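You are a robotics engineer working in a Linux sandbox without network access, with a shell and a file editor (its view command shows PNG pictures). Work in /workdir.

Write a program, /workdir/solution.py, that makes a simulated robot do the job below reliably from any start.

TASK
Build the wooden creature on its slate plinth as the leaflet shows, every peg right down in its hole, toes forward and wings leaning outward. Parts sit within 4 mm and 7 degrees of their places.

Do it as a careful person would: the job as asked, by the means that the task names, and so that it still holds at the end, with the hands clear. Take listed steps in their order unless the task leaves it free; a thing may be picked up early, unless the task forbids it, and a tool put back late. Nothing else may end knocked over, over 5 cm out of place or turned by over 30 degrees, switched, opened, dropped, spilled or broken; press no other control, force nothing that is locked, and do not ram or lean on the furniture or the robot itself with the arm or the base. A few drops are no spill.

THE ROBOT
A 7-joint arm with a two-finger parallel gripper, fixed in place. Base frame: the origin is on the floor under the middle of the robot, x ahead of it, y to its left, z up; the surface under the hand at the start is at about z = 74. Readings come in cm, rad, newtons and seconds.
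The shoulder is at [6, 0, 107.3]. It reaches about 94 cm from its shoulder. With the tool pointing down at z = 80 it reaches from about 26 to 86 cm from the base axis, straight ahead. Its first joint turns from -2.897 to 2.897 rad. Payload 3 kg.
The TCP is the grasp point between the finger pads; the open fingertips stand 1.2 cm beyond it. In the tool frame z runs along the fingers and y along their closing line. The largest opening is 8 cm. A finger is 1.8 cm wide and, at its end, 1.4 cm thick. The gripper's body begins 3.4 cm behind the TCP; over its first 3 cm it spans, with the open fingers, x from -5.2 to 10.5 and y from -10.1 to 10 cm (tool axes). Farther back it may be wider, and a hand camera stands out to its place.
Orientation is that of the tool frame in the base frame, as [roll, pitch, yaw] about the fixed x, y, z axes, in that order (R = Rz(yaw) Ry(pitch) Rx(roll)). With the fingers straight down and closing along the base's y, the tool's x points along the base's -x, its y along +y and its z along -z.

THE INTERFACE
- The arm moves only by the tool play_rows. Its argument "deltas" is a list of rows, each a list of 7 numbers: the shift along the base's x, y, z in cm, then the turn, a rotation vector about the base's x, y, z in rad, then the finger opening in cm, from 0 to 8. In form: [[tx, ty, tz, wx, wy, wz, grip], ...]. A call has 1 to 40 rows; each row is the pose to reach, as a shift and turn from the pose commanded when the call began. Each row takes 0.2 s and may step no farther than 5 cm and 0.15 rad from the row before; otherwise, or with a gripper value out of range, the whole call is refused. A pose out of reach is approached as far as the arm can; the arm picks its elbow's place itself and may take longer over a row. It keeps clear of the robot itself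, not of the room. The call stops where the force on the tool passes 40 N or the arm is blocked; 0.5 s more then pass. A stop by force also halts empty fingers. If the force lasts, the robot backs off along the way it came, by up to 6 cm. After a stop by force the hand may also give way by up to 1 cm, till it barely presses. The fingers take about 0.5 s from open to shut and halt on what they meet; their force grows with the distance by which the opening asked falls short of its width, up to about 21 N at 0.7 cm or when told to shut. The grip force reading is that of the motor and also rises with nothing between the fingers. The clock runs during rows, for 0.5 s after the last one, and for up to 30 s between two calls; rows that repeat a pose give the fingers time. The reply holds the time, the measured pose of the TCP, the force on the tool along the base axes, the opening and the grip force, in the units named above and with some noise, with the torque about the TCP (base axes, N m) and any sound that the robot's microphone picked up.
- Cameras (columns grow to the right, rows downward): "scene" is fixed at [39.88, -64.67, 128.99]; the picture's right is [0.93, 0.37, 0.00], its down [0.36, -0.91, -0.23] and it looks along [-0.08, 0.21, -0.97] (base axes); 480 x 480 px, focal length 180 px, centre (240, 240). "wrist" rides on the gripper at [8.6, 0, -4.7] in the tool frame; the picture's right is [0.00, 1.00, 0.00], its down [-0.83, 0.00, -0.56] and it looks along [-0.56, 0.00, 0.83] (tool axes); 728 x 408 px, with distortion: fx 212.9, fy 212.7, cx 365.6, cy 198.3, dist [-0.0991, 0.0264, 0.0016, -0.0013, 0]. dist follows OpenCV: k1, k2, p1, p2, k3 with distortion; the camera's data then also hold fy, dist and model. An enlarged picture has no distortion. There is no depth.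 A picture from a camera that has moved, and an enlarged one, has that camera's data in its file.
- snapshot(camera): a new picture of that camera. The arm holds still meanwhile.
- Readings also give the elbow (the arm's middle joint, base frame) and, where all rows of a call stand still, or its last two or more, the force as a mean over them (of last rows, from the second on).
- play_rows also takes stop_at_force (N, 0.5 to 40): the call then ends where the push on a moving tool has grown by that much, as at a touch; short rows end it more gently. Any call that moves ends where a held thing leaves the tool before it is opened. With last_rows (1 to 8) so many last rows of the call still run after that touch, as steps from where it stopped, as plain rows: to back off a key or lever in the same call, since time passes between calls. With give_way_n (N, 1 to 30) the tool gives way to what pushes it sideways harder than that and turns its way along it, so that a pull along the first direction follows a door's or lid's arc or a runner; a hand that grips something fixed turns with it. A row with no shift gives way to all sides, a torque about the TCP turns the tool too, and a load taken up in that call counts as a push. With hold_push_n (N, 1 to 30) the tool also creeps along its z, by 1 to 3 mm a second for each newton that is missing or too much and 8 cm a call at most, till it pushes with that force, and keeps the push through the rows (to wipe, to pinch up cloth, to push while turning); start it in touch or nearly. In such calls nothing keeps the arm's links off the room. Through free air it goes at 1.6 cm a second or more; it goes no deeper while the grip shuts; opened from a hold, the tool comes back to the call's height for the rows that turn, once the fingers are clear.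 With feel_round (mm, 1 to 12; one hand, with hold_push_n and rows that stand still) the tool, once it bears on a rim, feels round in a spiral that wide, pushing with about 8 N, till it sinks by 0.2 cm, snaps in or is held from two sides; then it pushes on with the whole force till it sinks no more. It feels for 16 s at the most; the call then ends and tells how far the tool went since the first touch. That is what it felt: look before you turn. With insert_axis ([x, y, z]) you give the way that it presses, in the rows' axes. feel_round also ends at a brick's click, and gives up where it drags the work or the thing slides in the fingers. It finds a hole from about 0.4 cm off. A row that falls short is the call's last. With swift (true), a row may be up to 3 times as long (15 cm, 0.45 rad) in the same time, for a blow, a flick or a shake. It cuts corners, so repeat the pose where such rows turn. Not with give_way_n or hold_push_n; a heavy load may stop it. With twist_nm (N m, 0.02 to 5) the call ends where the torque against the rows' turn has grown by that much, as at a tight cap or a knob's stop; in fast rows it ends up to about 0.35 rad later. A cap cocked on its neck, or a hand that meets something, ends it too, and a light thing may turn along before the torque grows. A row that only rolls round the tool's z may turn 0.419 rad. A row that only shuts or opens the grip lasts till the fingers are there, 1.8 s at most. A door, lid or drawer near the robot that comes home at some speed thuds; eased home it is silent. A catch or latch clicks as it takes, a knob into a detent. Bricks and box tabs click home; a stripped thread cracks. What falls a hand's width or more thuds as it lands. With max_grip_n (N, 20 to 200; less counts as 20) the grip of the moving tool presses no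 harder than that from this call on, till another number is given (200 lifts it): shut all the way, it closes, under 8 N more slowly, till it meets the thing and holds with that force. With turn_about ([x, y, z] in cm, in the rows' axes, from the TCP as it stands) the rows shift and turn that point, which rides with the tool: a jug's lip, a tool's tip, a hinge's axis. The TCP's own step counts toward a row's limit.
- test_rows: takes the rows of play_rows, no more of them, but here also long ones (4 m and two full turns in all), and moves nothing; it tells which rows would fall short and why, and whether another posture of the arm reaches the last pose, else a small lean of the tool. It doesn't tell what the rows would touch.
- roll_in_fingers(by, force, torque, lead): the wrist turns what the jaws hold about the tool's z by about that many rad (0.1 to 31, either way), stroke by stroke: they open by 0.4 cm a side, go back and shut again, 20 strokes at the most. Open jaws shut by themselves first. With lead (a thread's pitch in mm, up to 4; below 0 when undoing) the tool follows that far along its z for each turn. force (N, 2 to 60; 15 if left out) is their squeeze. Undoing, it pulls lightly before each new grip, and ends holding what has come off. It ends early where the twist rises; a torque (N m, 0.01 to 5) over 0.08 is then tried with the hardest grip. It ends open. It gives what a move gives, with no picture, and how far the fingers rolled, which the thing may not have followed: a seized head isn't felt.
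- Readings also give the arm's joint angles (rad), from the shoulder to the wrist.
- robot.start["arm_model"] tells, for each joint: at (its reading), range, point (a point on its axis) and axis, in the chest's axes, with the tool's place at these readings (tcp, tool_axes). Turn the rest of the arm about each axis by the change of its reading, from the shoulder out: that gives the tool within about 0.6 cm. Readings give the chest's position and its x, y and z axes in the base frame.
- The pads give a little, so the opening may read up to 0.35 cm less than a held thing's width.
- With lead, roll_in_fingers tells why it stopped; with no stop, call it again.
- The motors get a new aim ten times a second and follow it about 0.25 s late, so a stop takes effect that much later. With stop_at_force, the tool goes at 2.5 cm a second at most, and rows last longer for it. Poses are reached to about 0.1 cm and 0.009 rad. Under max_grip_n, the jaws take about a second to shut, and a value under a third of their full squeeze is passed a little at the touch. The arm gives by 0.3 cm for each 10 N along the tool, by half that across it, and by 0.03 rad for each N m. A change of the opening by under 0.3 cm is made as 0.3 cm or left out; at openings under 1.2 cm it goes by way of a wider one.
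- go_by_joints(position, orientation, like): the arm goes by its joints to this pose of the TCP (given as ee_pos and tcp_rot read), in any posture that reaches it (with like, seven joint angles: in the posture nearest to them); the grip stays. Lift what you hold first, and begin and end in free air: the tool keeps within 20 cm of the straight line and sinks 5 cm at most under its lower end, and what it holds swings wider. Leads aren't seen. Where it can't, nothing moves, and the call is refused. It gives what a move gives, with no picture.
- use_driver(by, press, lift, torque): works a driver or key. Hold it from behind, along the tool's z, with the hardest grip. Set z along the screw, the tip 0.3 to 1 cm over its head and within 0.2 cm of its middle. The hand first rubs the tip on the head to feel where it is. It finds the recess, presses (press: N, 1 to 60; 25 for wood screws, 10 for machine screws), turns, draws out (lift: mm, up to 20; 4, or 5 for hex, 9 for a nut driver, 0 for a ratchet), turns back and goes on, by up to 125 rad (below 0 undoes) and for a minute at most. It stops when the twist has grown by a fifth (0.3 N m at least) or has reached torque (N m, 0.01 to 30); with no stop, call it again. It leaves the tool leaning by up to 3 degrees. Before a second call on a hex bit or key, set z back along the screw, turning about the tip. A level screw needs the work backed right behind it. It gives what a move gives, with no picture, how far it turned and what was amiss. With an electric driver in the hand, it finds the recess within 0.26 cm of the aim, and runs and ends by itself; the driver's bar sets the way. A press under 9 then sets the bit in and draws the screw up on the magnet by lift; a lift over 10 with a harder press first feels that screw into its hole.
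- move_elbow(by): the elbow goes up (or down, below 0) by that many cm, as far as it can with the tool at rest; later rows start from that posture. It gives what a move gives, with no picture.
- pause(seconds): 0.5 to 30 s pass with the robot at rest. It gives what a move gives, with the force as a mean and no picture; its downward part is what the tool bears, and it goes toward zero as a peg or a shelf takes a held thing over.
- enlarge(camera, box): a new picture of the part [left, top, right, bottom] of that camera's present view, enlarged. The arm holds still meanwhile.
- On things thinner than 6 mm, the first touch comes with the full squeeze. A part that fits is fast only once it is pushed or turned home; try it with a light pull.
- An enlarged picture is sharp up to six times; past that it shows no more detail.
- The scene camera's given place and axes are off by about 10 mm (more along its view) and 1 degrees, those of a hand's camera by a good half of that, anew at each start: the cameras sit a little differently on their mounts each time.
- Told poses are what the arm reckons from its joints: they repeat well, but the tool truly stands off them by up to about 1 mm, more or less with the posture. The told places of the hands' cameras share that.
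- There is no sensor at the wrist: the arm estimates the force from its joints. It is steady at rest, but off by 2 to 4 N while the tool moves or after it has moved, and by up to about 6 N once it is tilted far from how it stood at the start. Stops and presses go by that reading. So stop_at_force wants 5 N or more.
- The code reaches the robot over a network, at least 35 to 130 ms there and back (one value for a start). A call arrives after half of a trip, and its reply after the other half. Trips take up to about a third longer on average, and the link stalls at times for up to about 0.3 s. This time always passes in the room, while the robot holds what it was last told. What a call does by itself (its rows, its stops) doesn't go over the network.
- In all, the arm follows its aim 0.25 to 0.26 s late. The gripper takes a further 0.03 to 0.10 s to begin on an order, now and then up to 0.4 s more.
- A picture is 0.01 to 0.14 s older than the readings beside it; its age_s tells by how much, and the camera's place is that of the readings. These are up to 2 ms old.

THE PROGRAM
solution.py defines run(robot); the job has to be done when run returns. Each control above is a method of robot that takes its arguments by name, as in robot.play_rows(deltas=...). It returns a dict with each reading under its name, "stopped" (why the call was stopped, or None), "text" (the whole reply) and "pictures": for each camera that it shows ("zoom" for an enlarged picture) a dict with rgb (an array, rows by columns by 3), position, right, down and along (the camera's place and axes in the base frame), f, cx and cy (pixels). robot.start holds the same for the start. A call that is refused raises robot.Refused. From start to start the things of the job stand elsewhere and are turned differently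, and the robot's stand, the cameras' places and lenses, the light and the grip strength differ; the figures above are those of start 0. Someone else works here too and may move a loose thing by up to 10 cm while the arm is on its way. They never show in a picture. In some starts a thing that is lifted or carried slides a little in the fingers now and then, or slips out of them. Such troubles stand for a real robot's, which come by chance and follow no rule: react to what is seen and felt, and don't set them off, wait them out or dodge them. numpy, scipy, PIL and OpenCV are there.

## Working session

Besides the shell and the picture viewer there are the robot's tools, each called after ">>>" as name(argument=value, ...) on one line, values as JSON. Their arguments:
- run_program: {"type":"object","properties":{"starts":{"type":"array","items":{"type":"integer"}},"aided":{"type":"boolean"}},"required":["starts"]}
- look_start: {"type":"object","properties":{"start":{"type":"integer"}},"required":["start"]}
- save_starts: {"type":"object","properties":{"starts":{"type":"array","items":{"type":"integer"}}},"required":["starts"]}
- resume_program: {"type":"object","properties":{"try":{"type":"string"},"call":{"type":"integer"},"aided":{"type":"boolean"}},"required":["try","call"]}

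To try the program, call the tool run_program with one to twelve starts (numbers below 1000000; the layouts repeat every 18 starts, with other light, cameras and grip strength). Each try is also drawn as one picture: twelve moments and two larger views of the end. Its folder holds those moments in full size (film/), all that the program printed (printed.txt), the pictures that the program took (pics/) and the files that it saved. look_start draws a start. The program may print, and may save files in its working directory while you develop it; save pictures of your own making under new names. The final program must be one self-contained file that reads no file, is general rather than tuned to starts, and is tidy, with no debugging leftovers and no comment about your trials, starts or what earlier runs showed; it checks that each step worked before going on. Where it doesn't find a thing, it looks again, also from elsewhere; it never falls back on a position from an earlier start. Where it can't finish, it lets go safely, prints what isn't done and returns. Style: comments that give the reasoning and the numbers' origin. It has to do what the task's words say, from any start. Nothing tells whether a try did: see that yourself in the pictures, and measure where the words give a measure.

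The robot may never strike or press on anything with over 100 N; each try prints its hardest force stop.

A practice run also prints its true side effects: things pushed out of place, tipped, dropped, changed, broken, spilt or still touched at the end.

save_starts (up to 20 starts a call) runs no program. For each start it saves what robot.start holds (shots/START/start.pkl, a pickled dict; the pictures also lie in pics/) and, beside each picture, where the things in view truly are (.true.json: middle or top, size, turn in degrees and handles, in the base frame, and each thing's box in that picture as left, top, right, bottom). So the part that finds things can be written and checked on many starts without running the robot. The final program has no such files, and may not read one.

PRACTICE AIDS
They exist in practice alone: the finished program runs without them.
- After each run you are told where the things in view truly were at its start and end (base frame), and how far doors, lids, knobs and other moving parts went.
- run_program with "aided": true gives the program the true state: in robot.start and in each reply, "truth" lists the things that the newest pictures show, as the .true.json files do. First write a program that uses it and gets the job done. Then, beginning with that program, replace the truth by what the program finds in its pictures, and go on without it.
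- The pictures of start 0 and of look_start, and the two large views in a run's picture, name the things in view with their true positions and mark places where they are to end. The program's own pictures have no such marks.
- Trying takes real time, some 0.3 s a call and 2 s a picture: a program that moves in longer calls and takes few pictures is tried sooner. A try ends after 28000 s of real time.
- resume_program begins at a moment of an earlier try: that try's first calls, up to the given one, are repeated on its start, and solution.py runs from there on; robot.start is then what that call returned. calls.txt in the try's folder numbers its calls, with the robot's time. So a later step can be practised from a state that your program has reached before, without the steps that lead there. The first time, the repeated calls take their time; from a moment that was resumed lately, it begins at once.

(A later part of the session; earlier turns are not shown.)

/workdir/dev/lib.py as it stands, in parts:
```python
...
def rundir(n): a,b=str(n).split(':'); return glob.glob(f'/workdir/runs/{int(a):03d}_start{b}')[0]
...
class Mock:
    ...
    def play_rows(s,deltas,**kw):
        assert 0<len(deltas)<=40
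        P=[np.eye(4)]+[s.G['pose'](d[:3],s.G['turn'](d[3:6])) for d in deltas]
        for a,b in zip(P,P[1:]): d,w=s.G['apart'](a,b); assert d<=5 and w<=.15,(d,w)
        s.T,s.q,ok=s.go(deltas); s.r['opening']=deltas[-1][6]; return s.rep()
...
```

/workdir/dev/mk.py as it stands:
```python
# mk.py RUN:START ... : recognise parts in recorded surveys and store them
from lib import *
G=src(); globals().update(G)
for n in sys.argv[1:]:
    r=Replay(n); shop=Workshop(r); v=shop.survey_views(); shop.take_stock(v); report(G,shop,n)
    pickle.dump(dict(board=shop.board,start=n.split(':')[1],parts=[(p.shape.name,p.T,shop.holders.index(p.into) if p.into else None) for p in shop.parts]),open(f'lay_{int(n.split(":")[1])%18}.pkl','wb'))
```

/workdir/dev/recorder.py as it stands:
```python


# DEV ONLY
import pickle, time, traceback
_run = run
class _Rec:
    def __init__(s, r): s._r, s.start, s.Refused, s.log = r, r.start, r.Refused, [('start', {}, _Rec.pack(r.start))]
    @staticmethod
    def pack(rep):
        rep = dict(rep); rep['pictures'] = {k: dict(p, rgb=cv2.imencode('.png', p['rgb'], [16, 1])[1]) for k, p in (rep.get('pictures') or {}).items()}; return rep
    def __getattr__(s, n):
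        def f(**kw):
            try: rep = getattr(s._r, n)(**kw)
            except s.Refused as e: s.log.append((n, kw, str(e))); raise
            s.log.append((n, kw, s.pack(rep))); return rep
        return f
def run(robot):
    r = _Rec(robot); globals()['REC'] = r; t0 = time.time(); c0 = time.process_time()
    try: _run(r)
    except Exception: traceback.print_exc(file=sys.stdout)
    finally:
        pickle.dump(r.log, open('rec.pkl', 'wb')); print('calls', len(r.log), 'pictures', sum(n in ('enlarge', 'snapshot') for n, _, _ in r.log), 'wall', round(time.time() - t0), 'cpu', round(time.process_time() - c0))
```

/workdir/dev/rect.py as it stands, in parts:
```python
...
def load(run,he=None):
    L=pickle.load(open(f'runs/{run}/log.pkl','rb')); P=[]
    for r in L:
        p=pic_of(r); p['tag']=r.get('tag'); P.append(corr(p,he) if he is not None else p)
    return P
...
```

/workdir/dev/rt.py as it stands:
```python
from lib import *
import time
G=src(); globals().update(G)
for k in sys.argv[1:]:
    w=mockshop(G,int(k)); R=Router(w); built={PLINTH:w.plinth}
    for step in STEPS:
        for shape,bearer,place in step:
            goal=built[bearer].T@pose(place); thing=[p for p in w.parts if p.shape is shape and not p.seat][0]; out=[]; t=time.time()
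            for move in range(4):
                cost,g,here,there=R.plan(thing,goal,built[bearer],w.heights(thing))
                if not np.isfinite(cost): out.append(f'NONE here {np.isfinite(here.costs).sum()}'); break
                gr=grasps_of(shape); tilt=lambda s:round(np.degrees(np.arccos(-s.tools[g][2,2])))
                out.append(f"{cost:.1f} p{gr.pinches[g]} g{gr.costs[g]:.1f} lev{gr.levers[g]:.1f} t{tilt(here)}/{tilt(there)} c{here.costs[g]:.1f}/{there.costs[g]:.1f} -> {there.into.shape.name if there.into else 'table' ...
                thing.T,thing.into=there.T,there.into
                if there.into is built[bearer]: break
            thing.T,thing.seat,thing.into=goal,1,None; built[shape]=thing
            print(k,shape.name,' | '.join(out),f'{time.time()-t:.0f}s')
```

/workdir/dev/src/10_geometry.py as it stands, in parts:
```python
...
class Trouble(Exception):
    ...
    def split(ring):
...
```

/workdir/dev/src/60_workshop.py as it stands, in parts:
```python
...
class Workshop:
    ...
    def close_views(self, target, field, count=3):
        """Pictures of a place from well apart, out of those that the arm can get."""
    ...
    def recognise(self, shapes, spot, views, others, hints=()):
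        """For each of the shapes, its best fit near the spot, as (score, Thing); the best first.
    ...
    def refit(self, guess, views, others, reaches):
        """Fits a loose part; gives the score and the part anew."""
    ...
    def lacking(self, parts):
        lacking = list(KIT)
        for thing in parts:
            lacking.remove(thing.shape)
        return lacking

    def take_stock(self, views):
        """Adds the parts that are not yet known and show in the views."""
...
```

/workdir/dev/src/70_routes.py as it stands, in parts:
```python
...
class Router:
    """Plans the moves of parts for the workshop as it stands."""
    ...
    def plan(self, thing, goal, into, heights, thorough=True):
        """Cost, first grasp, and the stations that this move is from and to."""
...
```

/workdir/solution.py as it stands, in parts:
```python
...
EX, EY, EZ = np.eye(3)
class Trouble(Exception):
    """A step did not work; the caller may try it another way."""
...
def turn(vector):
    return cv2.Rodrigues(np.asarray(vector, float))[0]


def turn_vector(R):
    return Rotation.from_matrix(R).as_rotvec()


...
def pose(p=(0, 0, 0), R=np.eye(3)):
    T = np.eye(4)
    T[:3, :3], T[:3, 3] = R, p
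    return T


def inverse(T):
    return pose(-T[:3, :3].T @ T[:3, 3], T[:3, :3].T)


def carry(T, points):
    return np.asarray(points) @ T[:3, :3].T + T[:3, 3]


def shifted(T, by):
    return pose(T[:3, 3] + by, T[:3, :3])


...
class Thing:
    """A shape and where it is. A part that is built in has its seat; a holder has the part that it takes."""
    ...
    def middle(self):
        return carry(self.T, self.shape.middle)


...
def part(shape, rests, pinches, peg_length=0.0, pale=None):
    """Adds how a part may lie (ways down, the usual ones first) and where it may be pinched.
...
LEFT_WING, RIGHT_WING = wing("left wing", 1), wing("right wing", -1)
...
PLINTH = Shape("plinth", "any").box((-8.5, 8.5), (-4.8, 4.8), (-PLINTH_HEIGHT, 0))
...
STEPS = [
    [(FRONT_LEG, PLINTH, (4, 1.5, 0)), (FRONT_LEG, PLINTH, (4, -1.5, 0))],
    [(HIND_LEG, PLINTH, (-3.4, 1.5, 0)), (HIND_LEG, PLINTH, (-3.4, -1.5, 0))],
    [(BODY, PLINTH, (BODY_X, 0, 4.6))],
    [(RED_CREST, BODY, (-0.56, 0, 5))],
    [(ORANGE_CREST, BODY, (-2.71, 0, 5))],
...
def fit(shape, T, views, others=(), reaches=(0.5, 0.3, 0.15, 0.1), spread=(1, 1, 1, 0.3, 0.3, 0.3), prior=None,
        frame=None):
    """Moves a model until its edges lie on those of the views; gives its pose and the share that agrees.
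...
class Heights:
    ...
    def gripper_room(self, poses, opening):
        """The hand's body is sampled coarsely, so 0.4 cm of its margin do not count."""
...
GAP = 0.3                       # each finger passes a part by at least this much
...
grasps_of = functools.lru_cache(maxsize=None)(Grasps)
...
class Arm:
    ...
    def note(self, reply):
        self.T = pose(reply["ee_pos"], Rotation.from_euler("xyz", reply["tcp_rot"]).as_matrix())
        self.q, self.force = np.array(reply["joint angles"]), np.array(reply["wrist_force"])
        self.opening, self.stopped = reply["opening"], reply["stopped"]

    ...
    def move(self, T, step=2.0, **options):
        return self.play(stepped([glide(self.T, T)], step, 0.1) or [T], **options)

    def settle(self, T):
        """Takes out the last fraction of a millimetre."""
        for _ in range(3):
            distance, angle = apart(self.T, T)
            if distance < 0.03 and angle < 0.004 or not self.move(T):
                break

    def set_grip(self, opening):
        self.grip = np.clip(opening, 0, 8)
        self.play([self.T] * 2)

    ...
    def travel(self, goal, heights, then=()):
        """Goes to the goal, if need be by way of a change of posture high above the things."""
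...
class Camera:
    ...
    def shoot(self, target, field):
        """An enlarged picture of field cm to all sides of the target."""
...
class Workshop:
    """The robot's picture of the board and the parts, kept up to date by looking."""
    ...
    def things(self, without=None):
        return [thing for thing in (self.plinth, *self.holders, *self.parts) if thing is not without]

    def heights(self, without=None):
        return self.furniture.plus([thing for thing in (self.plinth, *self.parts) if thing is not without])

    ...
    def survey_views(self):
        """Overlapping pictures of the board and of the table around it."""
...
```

```bash
cd /workdir/dev && cat > src/80_handling.py <<'E'


# ---------------------------------------------------------------------------- taking and setting parts

def offset(T, goal):
    """How far a pose is from a goal, in the goal's axes: shift and turn."""
    D = inverse(goal) @ T
    return D[:3, 3], turn_vector(D[:3, :3])


def show(T, goal): return np.round(offset(T, goal)[0], 2).tolist(), np.round(offset(T, goal)[1], 3).tolist()  # DEV


class Hand:
    """One move of a part: taking it, measuring how it lies in the fingers, and setting it in or down."""

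    def __init__(self, shop, thing):
        self.shop, self.arm, self.camera, self.thing = shop, shop.arm, shop.camera, thing
        self.shape, self.heights = thing.shape, shop.heights(without=thing)

    def widest(self, tool, width):
        """The widest useful opening for which there is room beside the part."""
        way = [tool @ pose((0, 0, -back)) for back in (0, 1, 2, 4)]
        return next((opening for opening in (width + 1.6, width + 1.1)
                     if opening <= 8 and self.heights.gripper_room(way, opening).min() >= 0.25), width + 2 * GAP)

    def backed_off(self, tool, opening):
        """The pose along the fingers from which the hand is free to go straight up."""
        way = [tool @ pose((0, 0, -back)) for back in np.arange(1, 12.0)]
        clear = np.cumprod(self.heights.gripper_room(way, opening) > 0) > 0
        room = np.minimum(self.shop.heights().gripper_room(way, opening), 0.5) * clear
        return way[2 + room[2:].argmax()]

    def take(self, grasp, tool, views):
        thing, arm, grasps = self.thing, self.arm, grasps_of(self.shape)
        width, on_part = grasps.widths[grasp], inverse(thing.T) @ tool
        opening = self.widest(tool, width)
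        arm.set_grip(opening)
        arm.travel(self.backed_off(tool, opening), self.shop.heights(), [tool])
        view, others = self.camera.shoot(thing.middle, self.shape.radius + 1), self.shop.things(without=thing)
        # Someone may have moved the part while the arm was on its way.
        _, agree = fit(self.shape, thing.T, [view], others, (0.2, 0.1), (0.1, 0.1, 0.05, 0.02, 0.02, 0.03))
        log("  before grasp", round(agree, 2), show(_, thing.T))  # DEV
        if agree < 0.4:
            raise Trouble(f"the {self.shape.name} is no longer where it was")
        thing.T = self.shop.refit(thing, [*views, view], others, (0.1,))[1].T
        tool = thing.T @ on_part
        if not (arm.move(tool @ pose((0, 0, -2)), 0.5, stop_at_force=7) and arm.move(tool, 0.3, stop_at_force=7)):
            raise Trouble(f"the fingers met something on their way to the {self.shape.name}")
        arm.settle(tool)
        log("  at grasp", show(arm.T, tool), arm.force)  # DEV
        held = inverse(arm.T) @ thing.T
        arm.set_grip(0)
        log("  shut", arm.opening, round(width, 2), arm.force)  # DEV
        if not -0.45 < arm.opening - width < 0.3:
            raise Trouble(f"the fingers did not close on the {self.shape.name} as they should")
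        # The pads centre the part and square it up; along them it stays where it was.
        squared = inverse(on_part)
        squared[[0, 2], 3] += (held @ on_part)[[0, 2], 3]
        arm.load, self.width = Thing(self.shape, squared), arm.opening
        up, rise = (thing.T[:3, 2], self.shape.peg_length + 0.8) if thing.into else (EZ, 1.5)
        thing.into = None
        if not arm.move(shifted(arm.T, rise * up), 0.3, stop_at_force=20):
            raise Trouble(f"the {self.shape.name} did not come up freely")
        self.measure(self.camera.shoot(carry(arm.T @ arm.load.T, self.shape.middle), self.shape.radius + 0.5))

    def measure(self, view):
        """Finds how the part lies in the fingers. It can shift along the pads and turn about the closing line."""
        arm = self.arm
        if arm.opening < self.width - 0.4:
            raise Trouble(f"the {self.shape.name} slipped out of the fingers")
        others, prior = self.shop.things(without=self.thing), arm.T @ arm.load.T
        T, agree = fit(self.shape, prior, [view], others, (0.25, 0.15, 0.1), (0.1, 0.04, 0.1, 0.015, 0.025, 0.015), frame=arm.T)
        log("  in hand", round(agree, 2), show(T @ inverse(prior) @ arm.T, arm.T))  # DEV
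        if agree < 0.65:
            starts = [(0, 0, 0), (0, 0, 0.2), (0, 0, -0.2), (0.6, 0, 0), (-0.6, 0, 0), (0, 0.6, 0), (0, -0.6, 0)]
            slid = [fit(self.shape, arm.T @ pose((x, 0, z), turn(a * EY)) @ arm.load.T, [view], others,
                        (0.6, 0.3, 0.15, 0.1), (0.4, 0.06, 0.4, 0.03, 0.2, 0.03), prior, arm.T) for x, z, a in starts]
            best = max(slid, key=lambda s: s[1])
            log("  slid?", round(best[1], 2), show(best[0] @ inverse(prior) @ arm.T, arm.T))  # DEV
            if best[1] > agree + 0.1:
                T, agree = best
        if agree < 0.3:
            raise Trouble(f"the {self.shape.name} is not in the fingers as it should be")
        arm.load.T, self.thing.T = inverse(arm.T) @ T, T

    def tool_for(self, T):
        return T @ inverse(self.arm.load.T)

    def aim(self, goal, bearer):
        """Sees the part and the hole in one picture, so that the camera's errors fall out; gives the goal anew."""
        view = self.camera.shoot(carry(goal, (0, 0, 2)), max(self.shape.radius + 1, 5))
        self.measure(view)
        others = [thing for thing in self.shop.things() if thing is not bearer]
        T, agree = fit(bearer.shape, bearer.T, [view], others, (0.25, 0.15, 0.1), (0.1, 0.1, 0.07, 0.005, 0.005, 0.01), frame=goal)
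        log("  bearer", round(agree, 2), show(T @ inverse(bearer.T) @ goal, goal))  # DEV
        if agree < 0.3:
            raise Trouble(f"the {bearer.shape.name} is not where it was")
        return T @ inverse(bearer.T) @ goal

    def set_in(self, station, grasp):
        arm, depth = self.arm, self.shape.peg_length
        goal = station.tools[grasp] @ inverse(grasps_of(self.shape).poses[grasp])
        up = goal[:3, 2]
        arm.travel(self.tool_for(shifted(goal, (depth + 0.8) * up)), self.heights, [self.tool_for(goal)])
        for attempt in range(3):
            goal = self.aim(goal, station.into)
            arm.settle(self.tool_for(shifted(goal, (depth + 0.2) * up)))
            log("  over hole", show(arm.T @ arm.load.T, goal), arm.force)  # DEV
            if attempt == 0:
                arm.move(self.tool_for(goal), 0.1, stop_at_force=6)
            else:
                arm.move(self.tool_for(shifted(goal, (depth - 0.4) * up)), 0.1, stop_at_force=5)
                reply = arm.robot.play_rows(deltas=[[0, 0, 0, 0, 0, 0, 0]] * 2, hold_push_n=8, feel_round=4 * attempt, insert_axis=(-up).tolist())
                arm.note(reply)
                log(reply["text"][:300])  # DEV
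            log("  down", show(arm.T @ arm.load.T, goal), arm.force, arm.stopped)  # DEV
            self.measure(self.camera.shoot(carry(goal, self.shape.middle), self.shape.radius + 1))
            log("  seen", show(self.thing.T, goal))  # DEV
            if offset(self.thing.T, goal)[0][2] < 0.4 * depth:
                self.thing.T, self.thing.into = goal, station.into
                return self.let_go()
            arm.move(self.tool_for(shifted(goal, (depth + 0.8) * up)), 0.3)
        raise Trouble(f"the {self.shape.name} does not go into its hole")

    def set_down(self, station, grasp):
        arm, goal = self.arm, station.tools[grasp] @ inverse(grasps_of(self.shape).poses[grasp])
        arm.travel(self.tool_for(shifted(goal, 1.5 * EZ)), self.heights, [self.tool_for(goal)])
        self.measure(self.camera.shoot(carry(goal, self.shape.middle), self.shape.radius + 1))
        arm.move(self.tool_for(shifted(goal, 0.03 * EZ)), 0.15, stop_at_force=5)
        log("  laid", show(arm.T @ arm.load.T, goal), arm.force, arm.stopped)  # DEV
        self.thing.T = goal
        self.let_go()

    def let_go(self):
        arm = self.arm
        opening = self.widest(arm.T, self.width + 0.15)
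        arm.load = None
        arm.set_grip(opening)
        log("  opened", arm.opening, arm.force)  # DEV
        arm.move(self.backed_off(arm.T, opening), 0.4, stop_at_force=10)
E
cat > src/90_run.py <<'E'


# ---------------------------------------------------------------------------- the job

def log(*a): print(f"[{len(REC.log) if 'REC' in globals() else 0}]", *a, file=LOG, flush=True)  # DEV
LOG = open("log.txt", "w")  # DEV


class Builder:
    def __init__(self, robot):
        self.shop = Workshop(robot)
        self.router, self.arm = Router(self.shop), self.shop.arm
        self.built = {PLINTH: self.shop.plinth}
        self.shop.take_stock(self.shop.survey_views())
        log("lacking", [s.name for s in self.shop.lacking(self.shop.parts)])  # DEV

    def inspect(self, thing):
        """Looks at a loose part closely; gives the views."""
        shop = self.shop
        views, others = shop.close_views(thing.middle, thing.shape.radius + 1.5), shop.things(without=thing)
        shapes = [LEFT_WING, RIGHT_WING] if thing.shape.colour == "purple" else [thing.shape]
        fits = shop.recognise(shapes, thing.middle, views, others, [thing])
        log("inspect", thing.shape.name, len(views), [(t.shape.name, round(float(s), 2)) for s, t in fits])  # DEV
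        if not fits or fits[0][0] < 0.5:
            raise Trouble(f"the {thing.shape.name} is not where it was")
        seen = shop.refit(fits[0][1], views, others, (0.15, 0.1))[1]
        log("  moved by", show(seen.T, thing.T), seen.middle.round(2))  # DEV
        thing.shape, thing.T, thing.into = seen.shape, seen.T, seen.into
        return views

    def check_seat(self, thing, goal):
        shop = self.shop
        views = shop.close_views(thing.middle, max(thing.shape.radius + 1, 4))
        thing.T, agree = fit(thing.shape, goal, views, shop.things(without=thing), (0.5, 0.25, 0.15, 0.1),
                             (0.3, 0.3, 0.6, 0.1, 0.1, 0.1), frame=goal)
        log("SEAT", thing.shape.name, len(views), round(agree, 2), show(thing.T, goal))  # DEV
        return agree > 0.4 and offset(thing.T, goal)[0][2] < 0.2

    def install(self, seat):
        shape, bearer, place = seat
        bearer = self.built[bearer]
        thing = next(thing for thing in self.shop.parts if thing.shape is shape and not thing.seat)
        goal = bearer.T @ pose(place)
        for _ in range(4):
            views = self.inspect(thing)
            hand = Hand(self.shop, thing)
            cost, grasp, here, there = self.router.plan(thing, goal, bearer, hand.heights)
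            g = grasps_of(shape); log("MOVE", shape.name, f"{cost:.1f} p{g.pinches[grasp]} g{g.costs[grasp]:.1f} lev{g.levers[grasp]:.1f} tilt", [round(np.degrees(np.arccos(-s.tools[grasp][2, 2]))) for s in (here, there)], f"c{here.costs[grasp]:.1f}/{there.costs[grasp]:.1f} ->", there.into.shape.name if there.into else "table")  # DEV
            if not np.isfinite(cost):
                raise Trouble(f"there is no way to take the {shape.name} to its seat")
            hand.take(grasp, here.tools[grasp], views)
            (hand.set_in if there.into else hand.set_down)(there, grasp)
            if there.into is bearer:
                if not self.check_seat(thing, thing.T):
                    raise Trouble("not seated")
                thing.seat, self.built[shape] = seat, thing
                return


def run(robot):
    builder = Builder(robot)
    for step in STEPS:
        for seat in step:
            builder.install(seat)
E
cat > build.sh <<'E'
#!/bin/bash
# build.sh [final|extra.py]
cd /workdir
if [ "$1" = final ]; then cat dev/src/*.py | grep -v '# DEV$' | cat -s | python -c "
import sys,re; s=sys.stdin.read(); s=re.sub(r'\n+(?=(class |def |# -----|@))(?<!\n\n\n)',lambda m:'\n\n\n' if len(m.group(0))>1 else m.group(0),s); s=re.sub(r'(# -{20,} .*)\n+',r'\1\n\n',s); sys.stdout.write(s)" > solution.py
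else cat dev/src/*.py dev/recorder.py > solution.py; [ -n "$1" ] && cat "$1" >> solution.py; fi
python -c "import ast;ast.parse(open('solution.py').read())" && wc -l solution.py
E
./build.sh
```

```text
1711 solution.py
```

>>> run_program(starts=[3])

```text
start 3: the program ran to its end; ended at 176 s after 143 calls; force stops 0; side effects: none; picture: runs/013_start3/film.png
truly, at the start (base frame, cm): slim front leg middle [67.7, -4.1, 75.3], turned 49.0 degrees; slim front leg middle [70.9, 30.9, 75.3], turned 29.0 degrees; big hind leg middle [74.8, 9.9, 78.0], turned -25.0 degrees; big hind leg middle [80.1, -15.8, 78.0], turned -43.0 degrees; creature body middle [56.0, -13.6, 77.1], turned -90.0 degrees; creature neck middle [70.7, 23.5, 75.8], turned -2.0 degrees; plumed tail middle [75.0, -8.8, 79.7], turned -90.0 degrees; red crest middle [65.0, -25.1, 77.1], turned -90.0 degrees; orange crest middle [56.0, -25.6, 76.6], turned -90.0 degrees; left wing middle [76.0, -2.6, 74.9], turned -138.0 degrees; right wing middle [64.1, 34.8, 75.7], turned 0.0 degrees; yellow ruff middle [56.0, 32.5, 75.9], turned -90.0 degrees; creature head middle [44.1, 33.5, 75.7], turned -77.0 degrees; cream horn middle [60.8, 27.7, 75.3], turned -61.0 degrees; cream horn middle [74.0, 47.3, 74.7], turned -58.0 degrees; slate plinth middle [58.5, 7.0, 75.9], turned -90.0 degrees
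truly, at the end (base frame, cm): slim front leg middle [57.0, 11.1, 79.4], turned -89.0 degrees; slim front leg middle [71.6, 37.0, 75.3], turned 32.0 degrees; big hind leg middle [74.8, 9.9, 78.0], turned -25.0 degrees; creature body middle [56.0, -13.5, 77.1], turned -90.0 degrees; creature neck middle [70.7, 23.5, 75.8], turned -2.0 degrees; plumed tail middle [75.0, -8.9, 79.7], turned -90.0 degrees; left wing middle [76.0, -2.6, 74.9], turned -138.0 degrees; right wing middle [64.1, 34.8, 75.7], turned 0.0 degrees; yellow ruff middle [56.0, 32.5, 75.9], turned -90.0 degrees; creature head middle [44.1, 33.5, 75.7], turned -77.0 degrees; cream horn middle [60.8, 27.7, 75.3], turned -61.0 degrees; cream horn middle [74.0, 47.3, 74.7], turned -58.0 degrees; model parts board middle [66.0, 7.0, 75.2], turned -90.0 degrees; slate plinth middle [58.5, 7.0, 75.9], turned -90.0 degrees; creature leaflet middle [93.5, 12.0, 87.3], turned -90.0 degrees
Traceback (most recent call last):
  File "solution.py", line 1708, in run
    try: _run(r)
         ~~~~^^^
  File "solution.py", line 1689, in run
    builder.install(seat)
    ~~~~~~~~~~~~~~~^^^^^^
  File "solution.py", line 1676, in install
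    hand.take(grasp, here.tools[grasp], views)
    ~~~~~~~~~^^^^^^^^^^^^^^^^^^^^^^^^^^^^^^^^^
  File "solution.py", line 1529, in take
    raise Trouble(f"the {self.shape.name} is no longer where it was")
<run_path>.Trouble: the front leg is no longer where it was
calls 144 pictures 38 wall 158 cpu 25
```

```bash
cd /workdir/runs/013_start3; cat log.txt; ls | head; ls pics | wc -l
```

```text
[50] lacking []
[59] inspect front leg 3 [('front leg', 0.84)]
[59]   moved by ([-0.01, 0.01, -0.07], [-0.003, 0.001, 0.003]) [67.71 -4.18 75.26]
[59] MOVE front leg 8.6 p0 g0.8 lev1.0 tilt [7, 7] c0.2/0.2 -> table
[63]   before grasp 0.93 ([-0.04, -0.02, 0.02], [0.003, -0.002, -0.008])
[68]   at grasp ([-0.03, 0.05, -0.0], [-0.001, -0.001, -0.003]) [ 0.  -0.6 -0.5]
[69]   shut 2.29 2.37 [ 0.2 -0.5 -0.5]
[71]   in hand 0.93 ([-0.01, -0.03, -0.05], [0.001, -0.004, -0.009])
[74]   in hand 0.94 ([0.05, 0.02, 0.01], [-0.001, 0.002, 0.003])
[75]   laid ([-0.06, -0.05, 0.01], [-0.004, 0.001, 0.002]) [ 0.  -0.8 -1.4] None
[76]   opened 4.09 [-0.1 -0.7 -1.2]
[86] inspect front leg 3 [('front leg', 0.9)]
[86]   moved by ([-0.09, 0.04, 0.05], [-0.002, 0.01, -0.019]) [58.58  3.01 77.85]
[86] MOVE front leg 5.0 p0 g0.8 lev1.1 tilt [38, 53] c0.7/0.6 -> plinth
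[91]   before grasp 0.82 ([-0.05, -0.03, -0.03], [0.003, 0.011, 0.011])
[96]   at grasp ([0.05, -0.03, 0.02], [-0.006, -0.007, -0.006]) [ 0.6 -1.3 -0.9]
[97]   shut 2.29 2.37 [ 0.6 -1.2 -0.9]
[99]   in hand 1.0 ([0.01, 0.03, -0.03], [0.005, 0.006, 0.0])
[107]   in hand 1.0 ([0.04, -0.02, -0.0], [0.005, 0.002, -0.003])
[107]   bearer 0.96 ([-0.01, 0.06, -0.0], [0.001, -0.0, 0.002])
[110]   over hole ([-0.03, -0.1, 1.38], [-0.004, -0.003, -0.002]) [ 1.4 -1.4 -0.6]
[111]   down ([-0.02, -0.05, 0.99], [-0.004, -0.002, 0.0]) [ 1.2 -1.3 -0.4] stopped in row 7: the force on the tool changed by as much as was asked; the commanded pose now lies on the row's line, as far along as the tool got
[112]   in hand 1.0 ([0.01, 0.03, -0.03], [0.002, 0.002, 0.003])
[112]   seen ([-0.01, -0.06, 1.01], [-0.003, 0.002, -0.0])
[114]   in hand 1.0 ([0.01, 0.01, -0.0], [0.002, -0.0, 0.001])
[114]   bearer 0.99 ([0.03, 0.05, 0.01], [0.001, 0.0, 0.002])
[117]   over hole ([0.06, 0.07, 1.41], [0.002, -0.004, 0.006]) [ 1.6 -0.6 -1.3]
[119] t: 150.5
ee_pos: [58.09, 10.76, 81.38]
tcp_rot: [-3.091, -0.907, 3.11]
wrist_force: [0.7, 1.3, 7.8]
mean force: [1.0, -1.97, 6.59]
ft_torque: [0.04, 0.16, -0.09]
opening: 2.29
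gripper_force: 31.1
joint angles: [0.182, 0.897, -0.026, 1.407, 0.119, 1.744, 0.126]
elbow: [35.41, 5.19, 120.6]
joints allo
[119]   down ([-0.0, -0.09, -0.04], [-0.0, 0.007, 0.02]) [0.7 1.3 7.8] None
[120]   in hand 1.0 ([0.04, -0.04, 0.03], [0.0, -0.001, -0.004])
[120]   seen ([-0.03, -0.05, -0.03], [-0.001, 0.004, 0.022])
[121]   opened 4.09 [ 1.1 -1.5 -0.6]
[131] SEAT front leg 3 0.96 ([-0.07, -0.08, -0.0], [-0.001, 0.004, 0.013])
[140] inspect front leg 3 [('front leg', 0.83)]
[140]   moved by ([0.02, -0.08, -0.01], [-0.011, -0.012, 0.0]) [70.97 30.83 75.3 ]
[140] MOVE front leg 8.3 p0 g0.7 lev1.0 tilt [23, 68] c0.5/1.1 -> holder
[144]   before grasp 0.0 ([-0.01, -0.01, -0.01], [-0.002, 0.002, -0.001])
calls.txt
film
film.png
log.txt
pics
printed.txt
rec.pkl
solution.py
80
```

View /workdir/runs/013_start3/film.png

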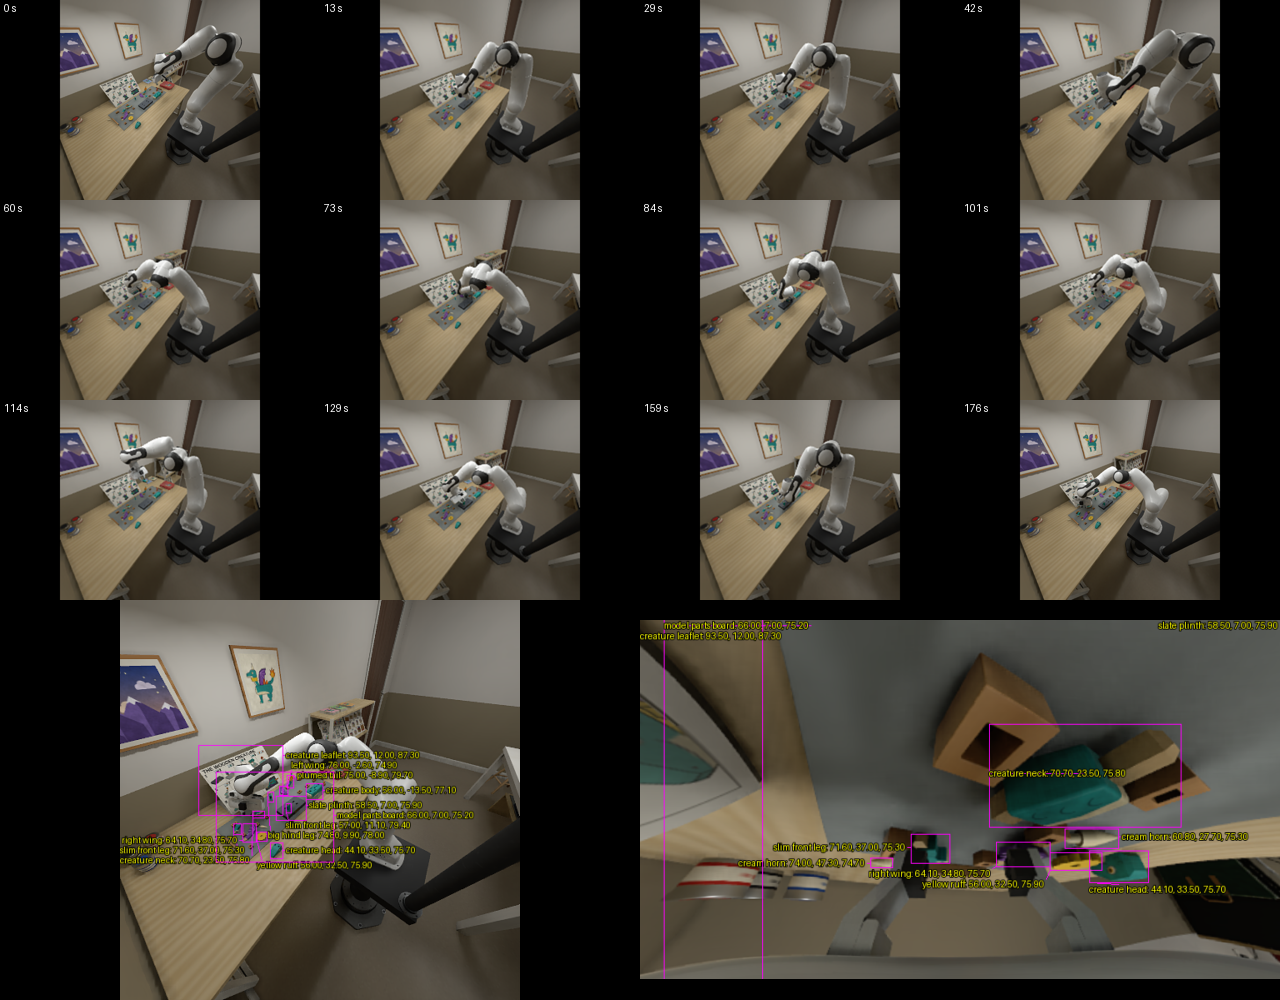

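```bash
cd /workdir/dev && cat > calls.py <<'E'
# calls.py RUN:START from to
from lib import *
from scipy.spatial.transform import Rotation as Ro
L=pickle.load(open(rundir(sys.argv[1])+'/rec.pkl','rb')); last=None
for k,(n,kw,r) in enumerate(L):
    if isinstance(r,str): print(k,n,'REFUSED',r); continue
    if int(sys.argv[2])<=k<=int(sys.argv[3]):
        if n=='play_rows':
            d=np.array(kw['deltas'][-1]); got=np.r_[np.array(r['ee_pos'])-last['ee_pos'],(Ro.from_euler('xyz',r['tcp_rot'])*Ro.from_euler('xyz',last['tcp_rot']).inv()).as_rotvec()]
            print(k,len(kw['deltas']),{a:b for a,b in kw.items() if a!='deltas'} or '',d[:3].round(2),d[3:6],'err',(got-d[:6])[:3].round(2),(got-d[:6])[3:],'F',r['wrist_force'],'op',r['opening'],(r['stopped'] or '')[:30])
            if len(sys.argv)>4: print(r['text'].split('chest axes')[-1][60:])
        else: print(k,n)
    if r.get('ee_pos') is not None: last=r
E
python calls.py 13:3 104 121; python calls.py 13:3 118 118 t;  python calls.py 13:3 63 68
```

```text
104 test_rows
105 13  [ -1.75  -0.33 -23.81] [ 0.002  0.001 -0.004] err [ 0.02 -0.   -0.01] [-0.001  0.002 -0.005] F [1.1, -1.4, -0.3] op 2.29 
106 enlarge
107 1  [-0.06  0.01 -0.62] [ 0.002 -0.003  0.001] err [-0.01  0.04 -0.04] [ 0.003 -0.002 -0.001] F [0.5, -1.7, -0.4] op 2.29 
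108 1  [ 0.01 -0.04  0.04] [-0.003  0.002  0.001] err [-0.02  0.03  0.09] [-0.003  0.005 -0.001] F [0.9, -1.4, -0.3] op 2.29 
109 1  [ 0.02 -0.03 -0.09] [ 0.003 -0.005  0.001] err [ 0.08 -0.05 -0.02] [ 0.003 -0.004 -0.002] F [1.4, -1.4, -0.6] op 2.29 
110 14 {'stop_at_force': 6} [-0.08  0.05 -1.38] [-0.003  0.004  0.002] err [ 0.03 -0.03  0.99] [ 0.002 -0.004  0.   ] F [1.2, -1.3, -0.4] op 2.29 stopped in row 7: the force on
111 enlarge
112 4  [-0.05  0.    0.98] [0.002 0.003 0.   ] err [-0.05 -0.04  0.03] [-0.001 -0.003 -0.002] F [0.3, -0.5, -0.7] op 2.29 
113 enlarge
114 1  [ 0.    0.06 -0.63] [0.003 0.003 0.003] err [ 0.03  0.09 -0.07] [-0.001  0.011  0.006] F [1.4, -0.6, -0.8] op 2.29 
115 1  [-0.03 -0.09  0.07] [ 0.001 -0.011 -0.006] err [-0.   -0.05  0.03] [-0.003 -0.003 -0.003] F [0.8, 0.0, -0.8] op 2.29 
116 1  [ 0.    0.05 -0.03] [0.003 0.003 0.003] err [-0.05  0.05  0.01] [0.004 0.002 0.006] F [1.6, -0.6, -1.3] op 2.29 
117 7 {'stop_at_force': 5} [ 0.05 -0.05 -0.61] [-0.004 -0.002 -0.006] err [ 0.07 -0.04 -0.  ] [ 0.003  0.    -0.005] F [0.6, -1.0, -1.3] op 2.29 
118 2 {'hold_push_n': 8, 'feel_round': 4, 'insert_axis': [8.755852146514136e-17, -3.3293708633135476e-19, -1.0000000000000002]} [0 0 0] [0 0 0] err [ 0.03  0.09 -0.84] [-0.01  -0.001  0.025] F [0.7, 1.3, 7.8] op 2.29 
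119 enlarge
120 2  [0. 0. 0.] [0. 0. 0.] err [-0.01 -0.02  0.01] [0. 0. 0.] F [1.1, -1.5, -0.6] op 4.09 
121 8 {'stop_at_force': 10} [2.36 0.08 1.85] [0. 0. 0.] err [ 0.02 -0.06 -0.28] [-0.009  0.001 -0.001] F [1.1, -1.2, -0.9] op 4.09 
118 2 {'hold_push_n': 8, 'feel_round': 4, 'insert_axis': [8.755852146514136e-17, -3.3293708633135476e-19, -1.0000000000000002]} [0 0 0] [0 0 0] err [ 0.03  0.09 -0.84] [-0.01  -0.001  0.025] F [0.7, 1.3, 7.8] op 2.29 

63 2 {'stop_at_force': 7} [ 0.16  0.04 -0.98] [-0.008  0.013 -0.001] err [0.05 0.08 0.  ] [ 0.    -0.     0.003] F [0.2, -0.9, -0.9] op 4.0 
64 7 {'stop_at_force': 7} [ 0.14 -0.25 -1.99] [-0.     0.    -0.003] err [-0.04  0.   -0.02] [ 0.    -0.     0.003] F [0.0, -0.8, 0.0] op 4.0 
65 1  [ 0.04 -0.    0.02] [-0.     0.    -0.003] err [-0.05 -0.01 -0.01] [ 0.    -0.     0.003] F [0.0, -0.7, 0.0] op 4.0 
66 1  [0.05 0.01 0.01] [-0.     0.    -0.003] err [ 0.05 -0.01  0.01] [-0.001  0.001 -0.006] F [-0.3, -0.6, -0.4] op 4.0 
67 1  [-0.05  0.01 -0.01] [ 0.001 -0.001  0.006] err [0.05 0.01 0.01] [-0.001 -0.001  0.003] F [0.0, -0.6, -0.5] op 4.0 
68 2  [0. 0. 0.] [0. 0. 0.] err [0. 0. 0.] [0. 0. 0.] F [0.2, -0.5, -0.5] op 2.29 
```

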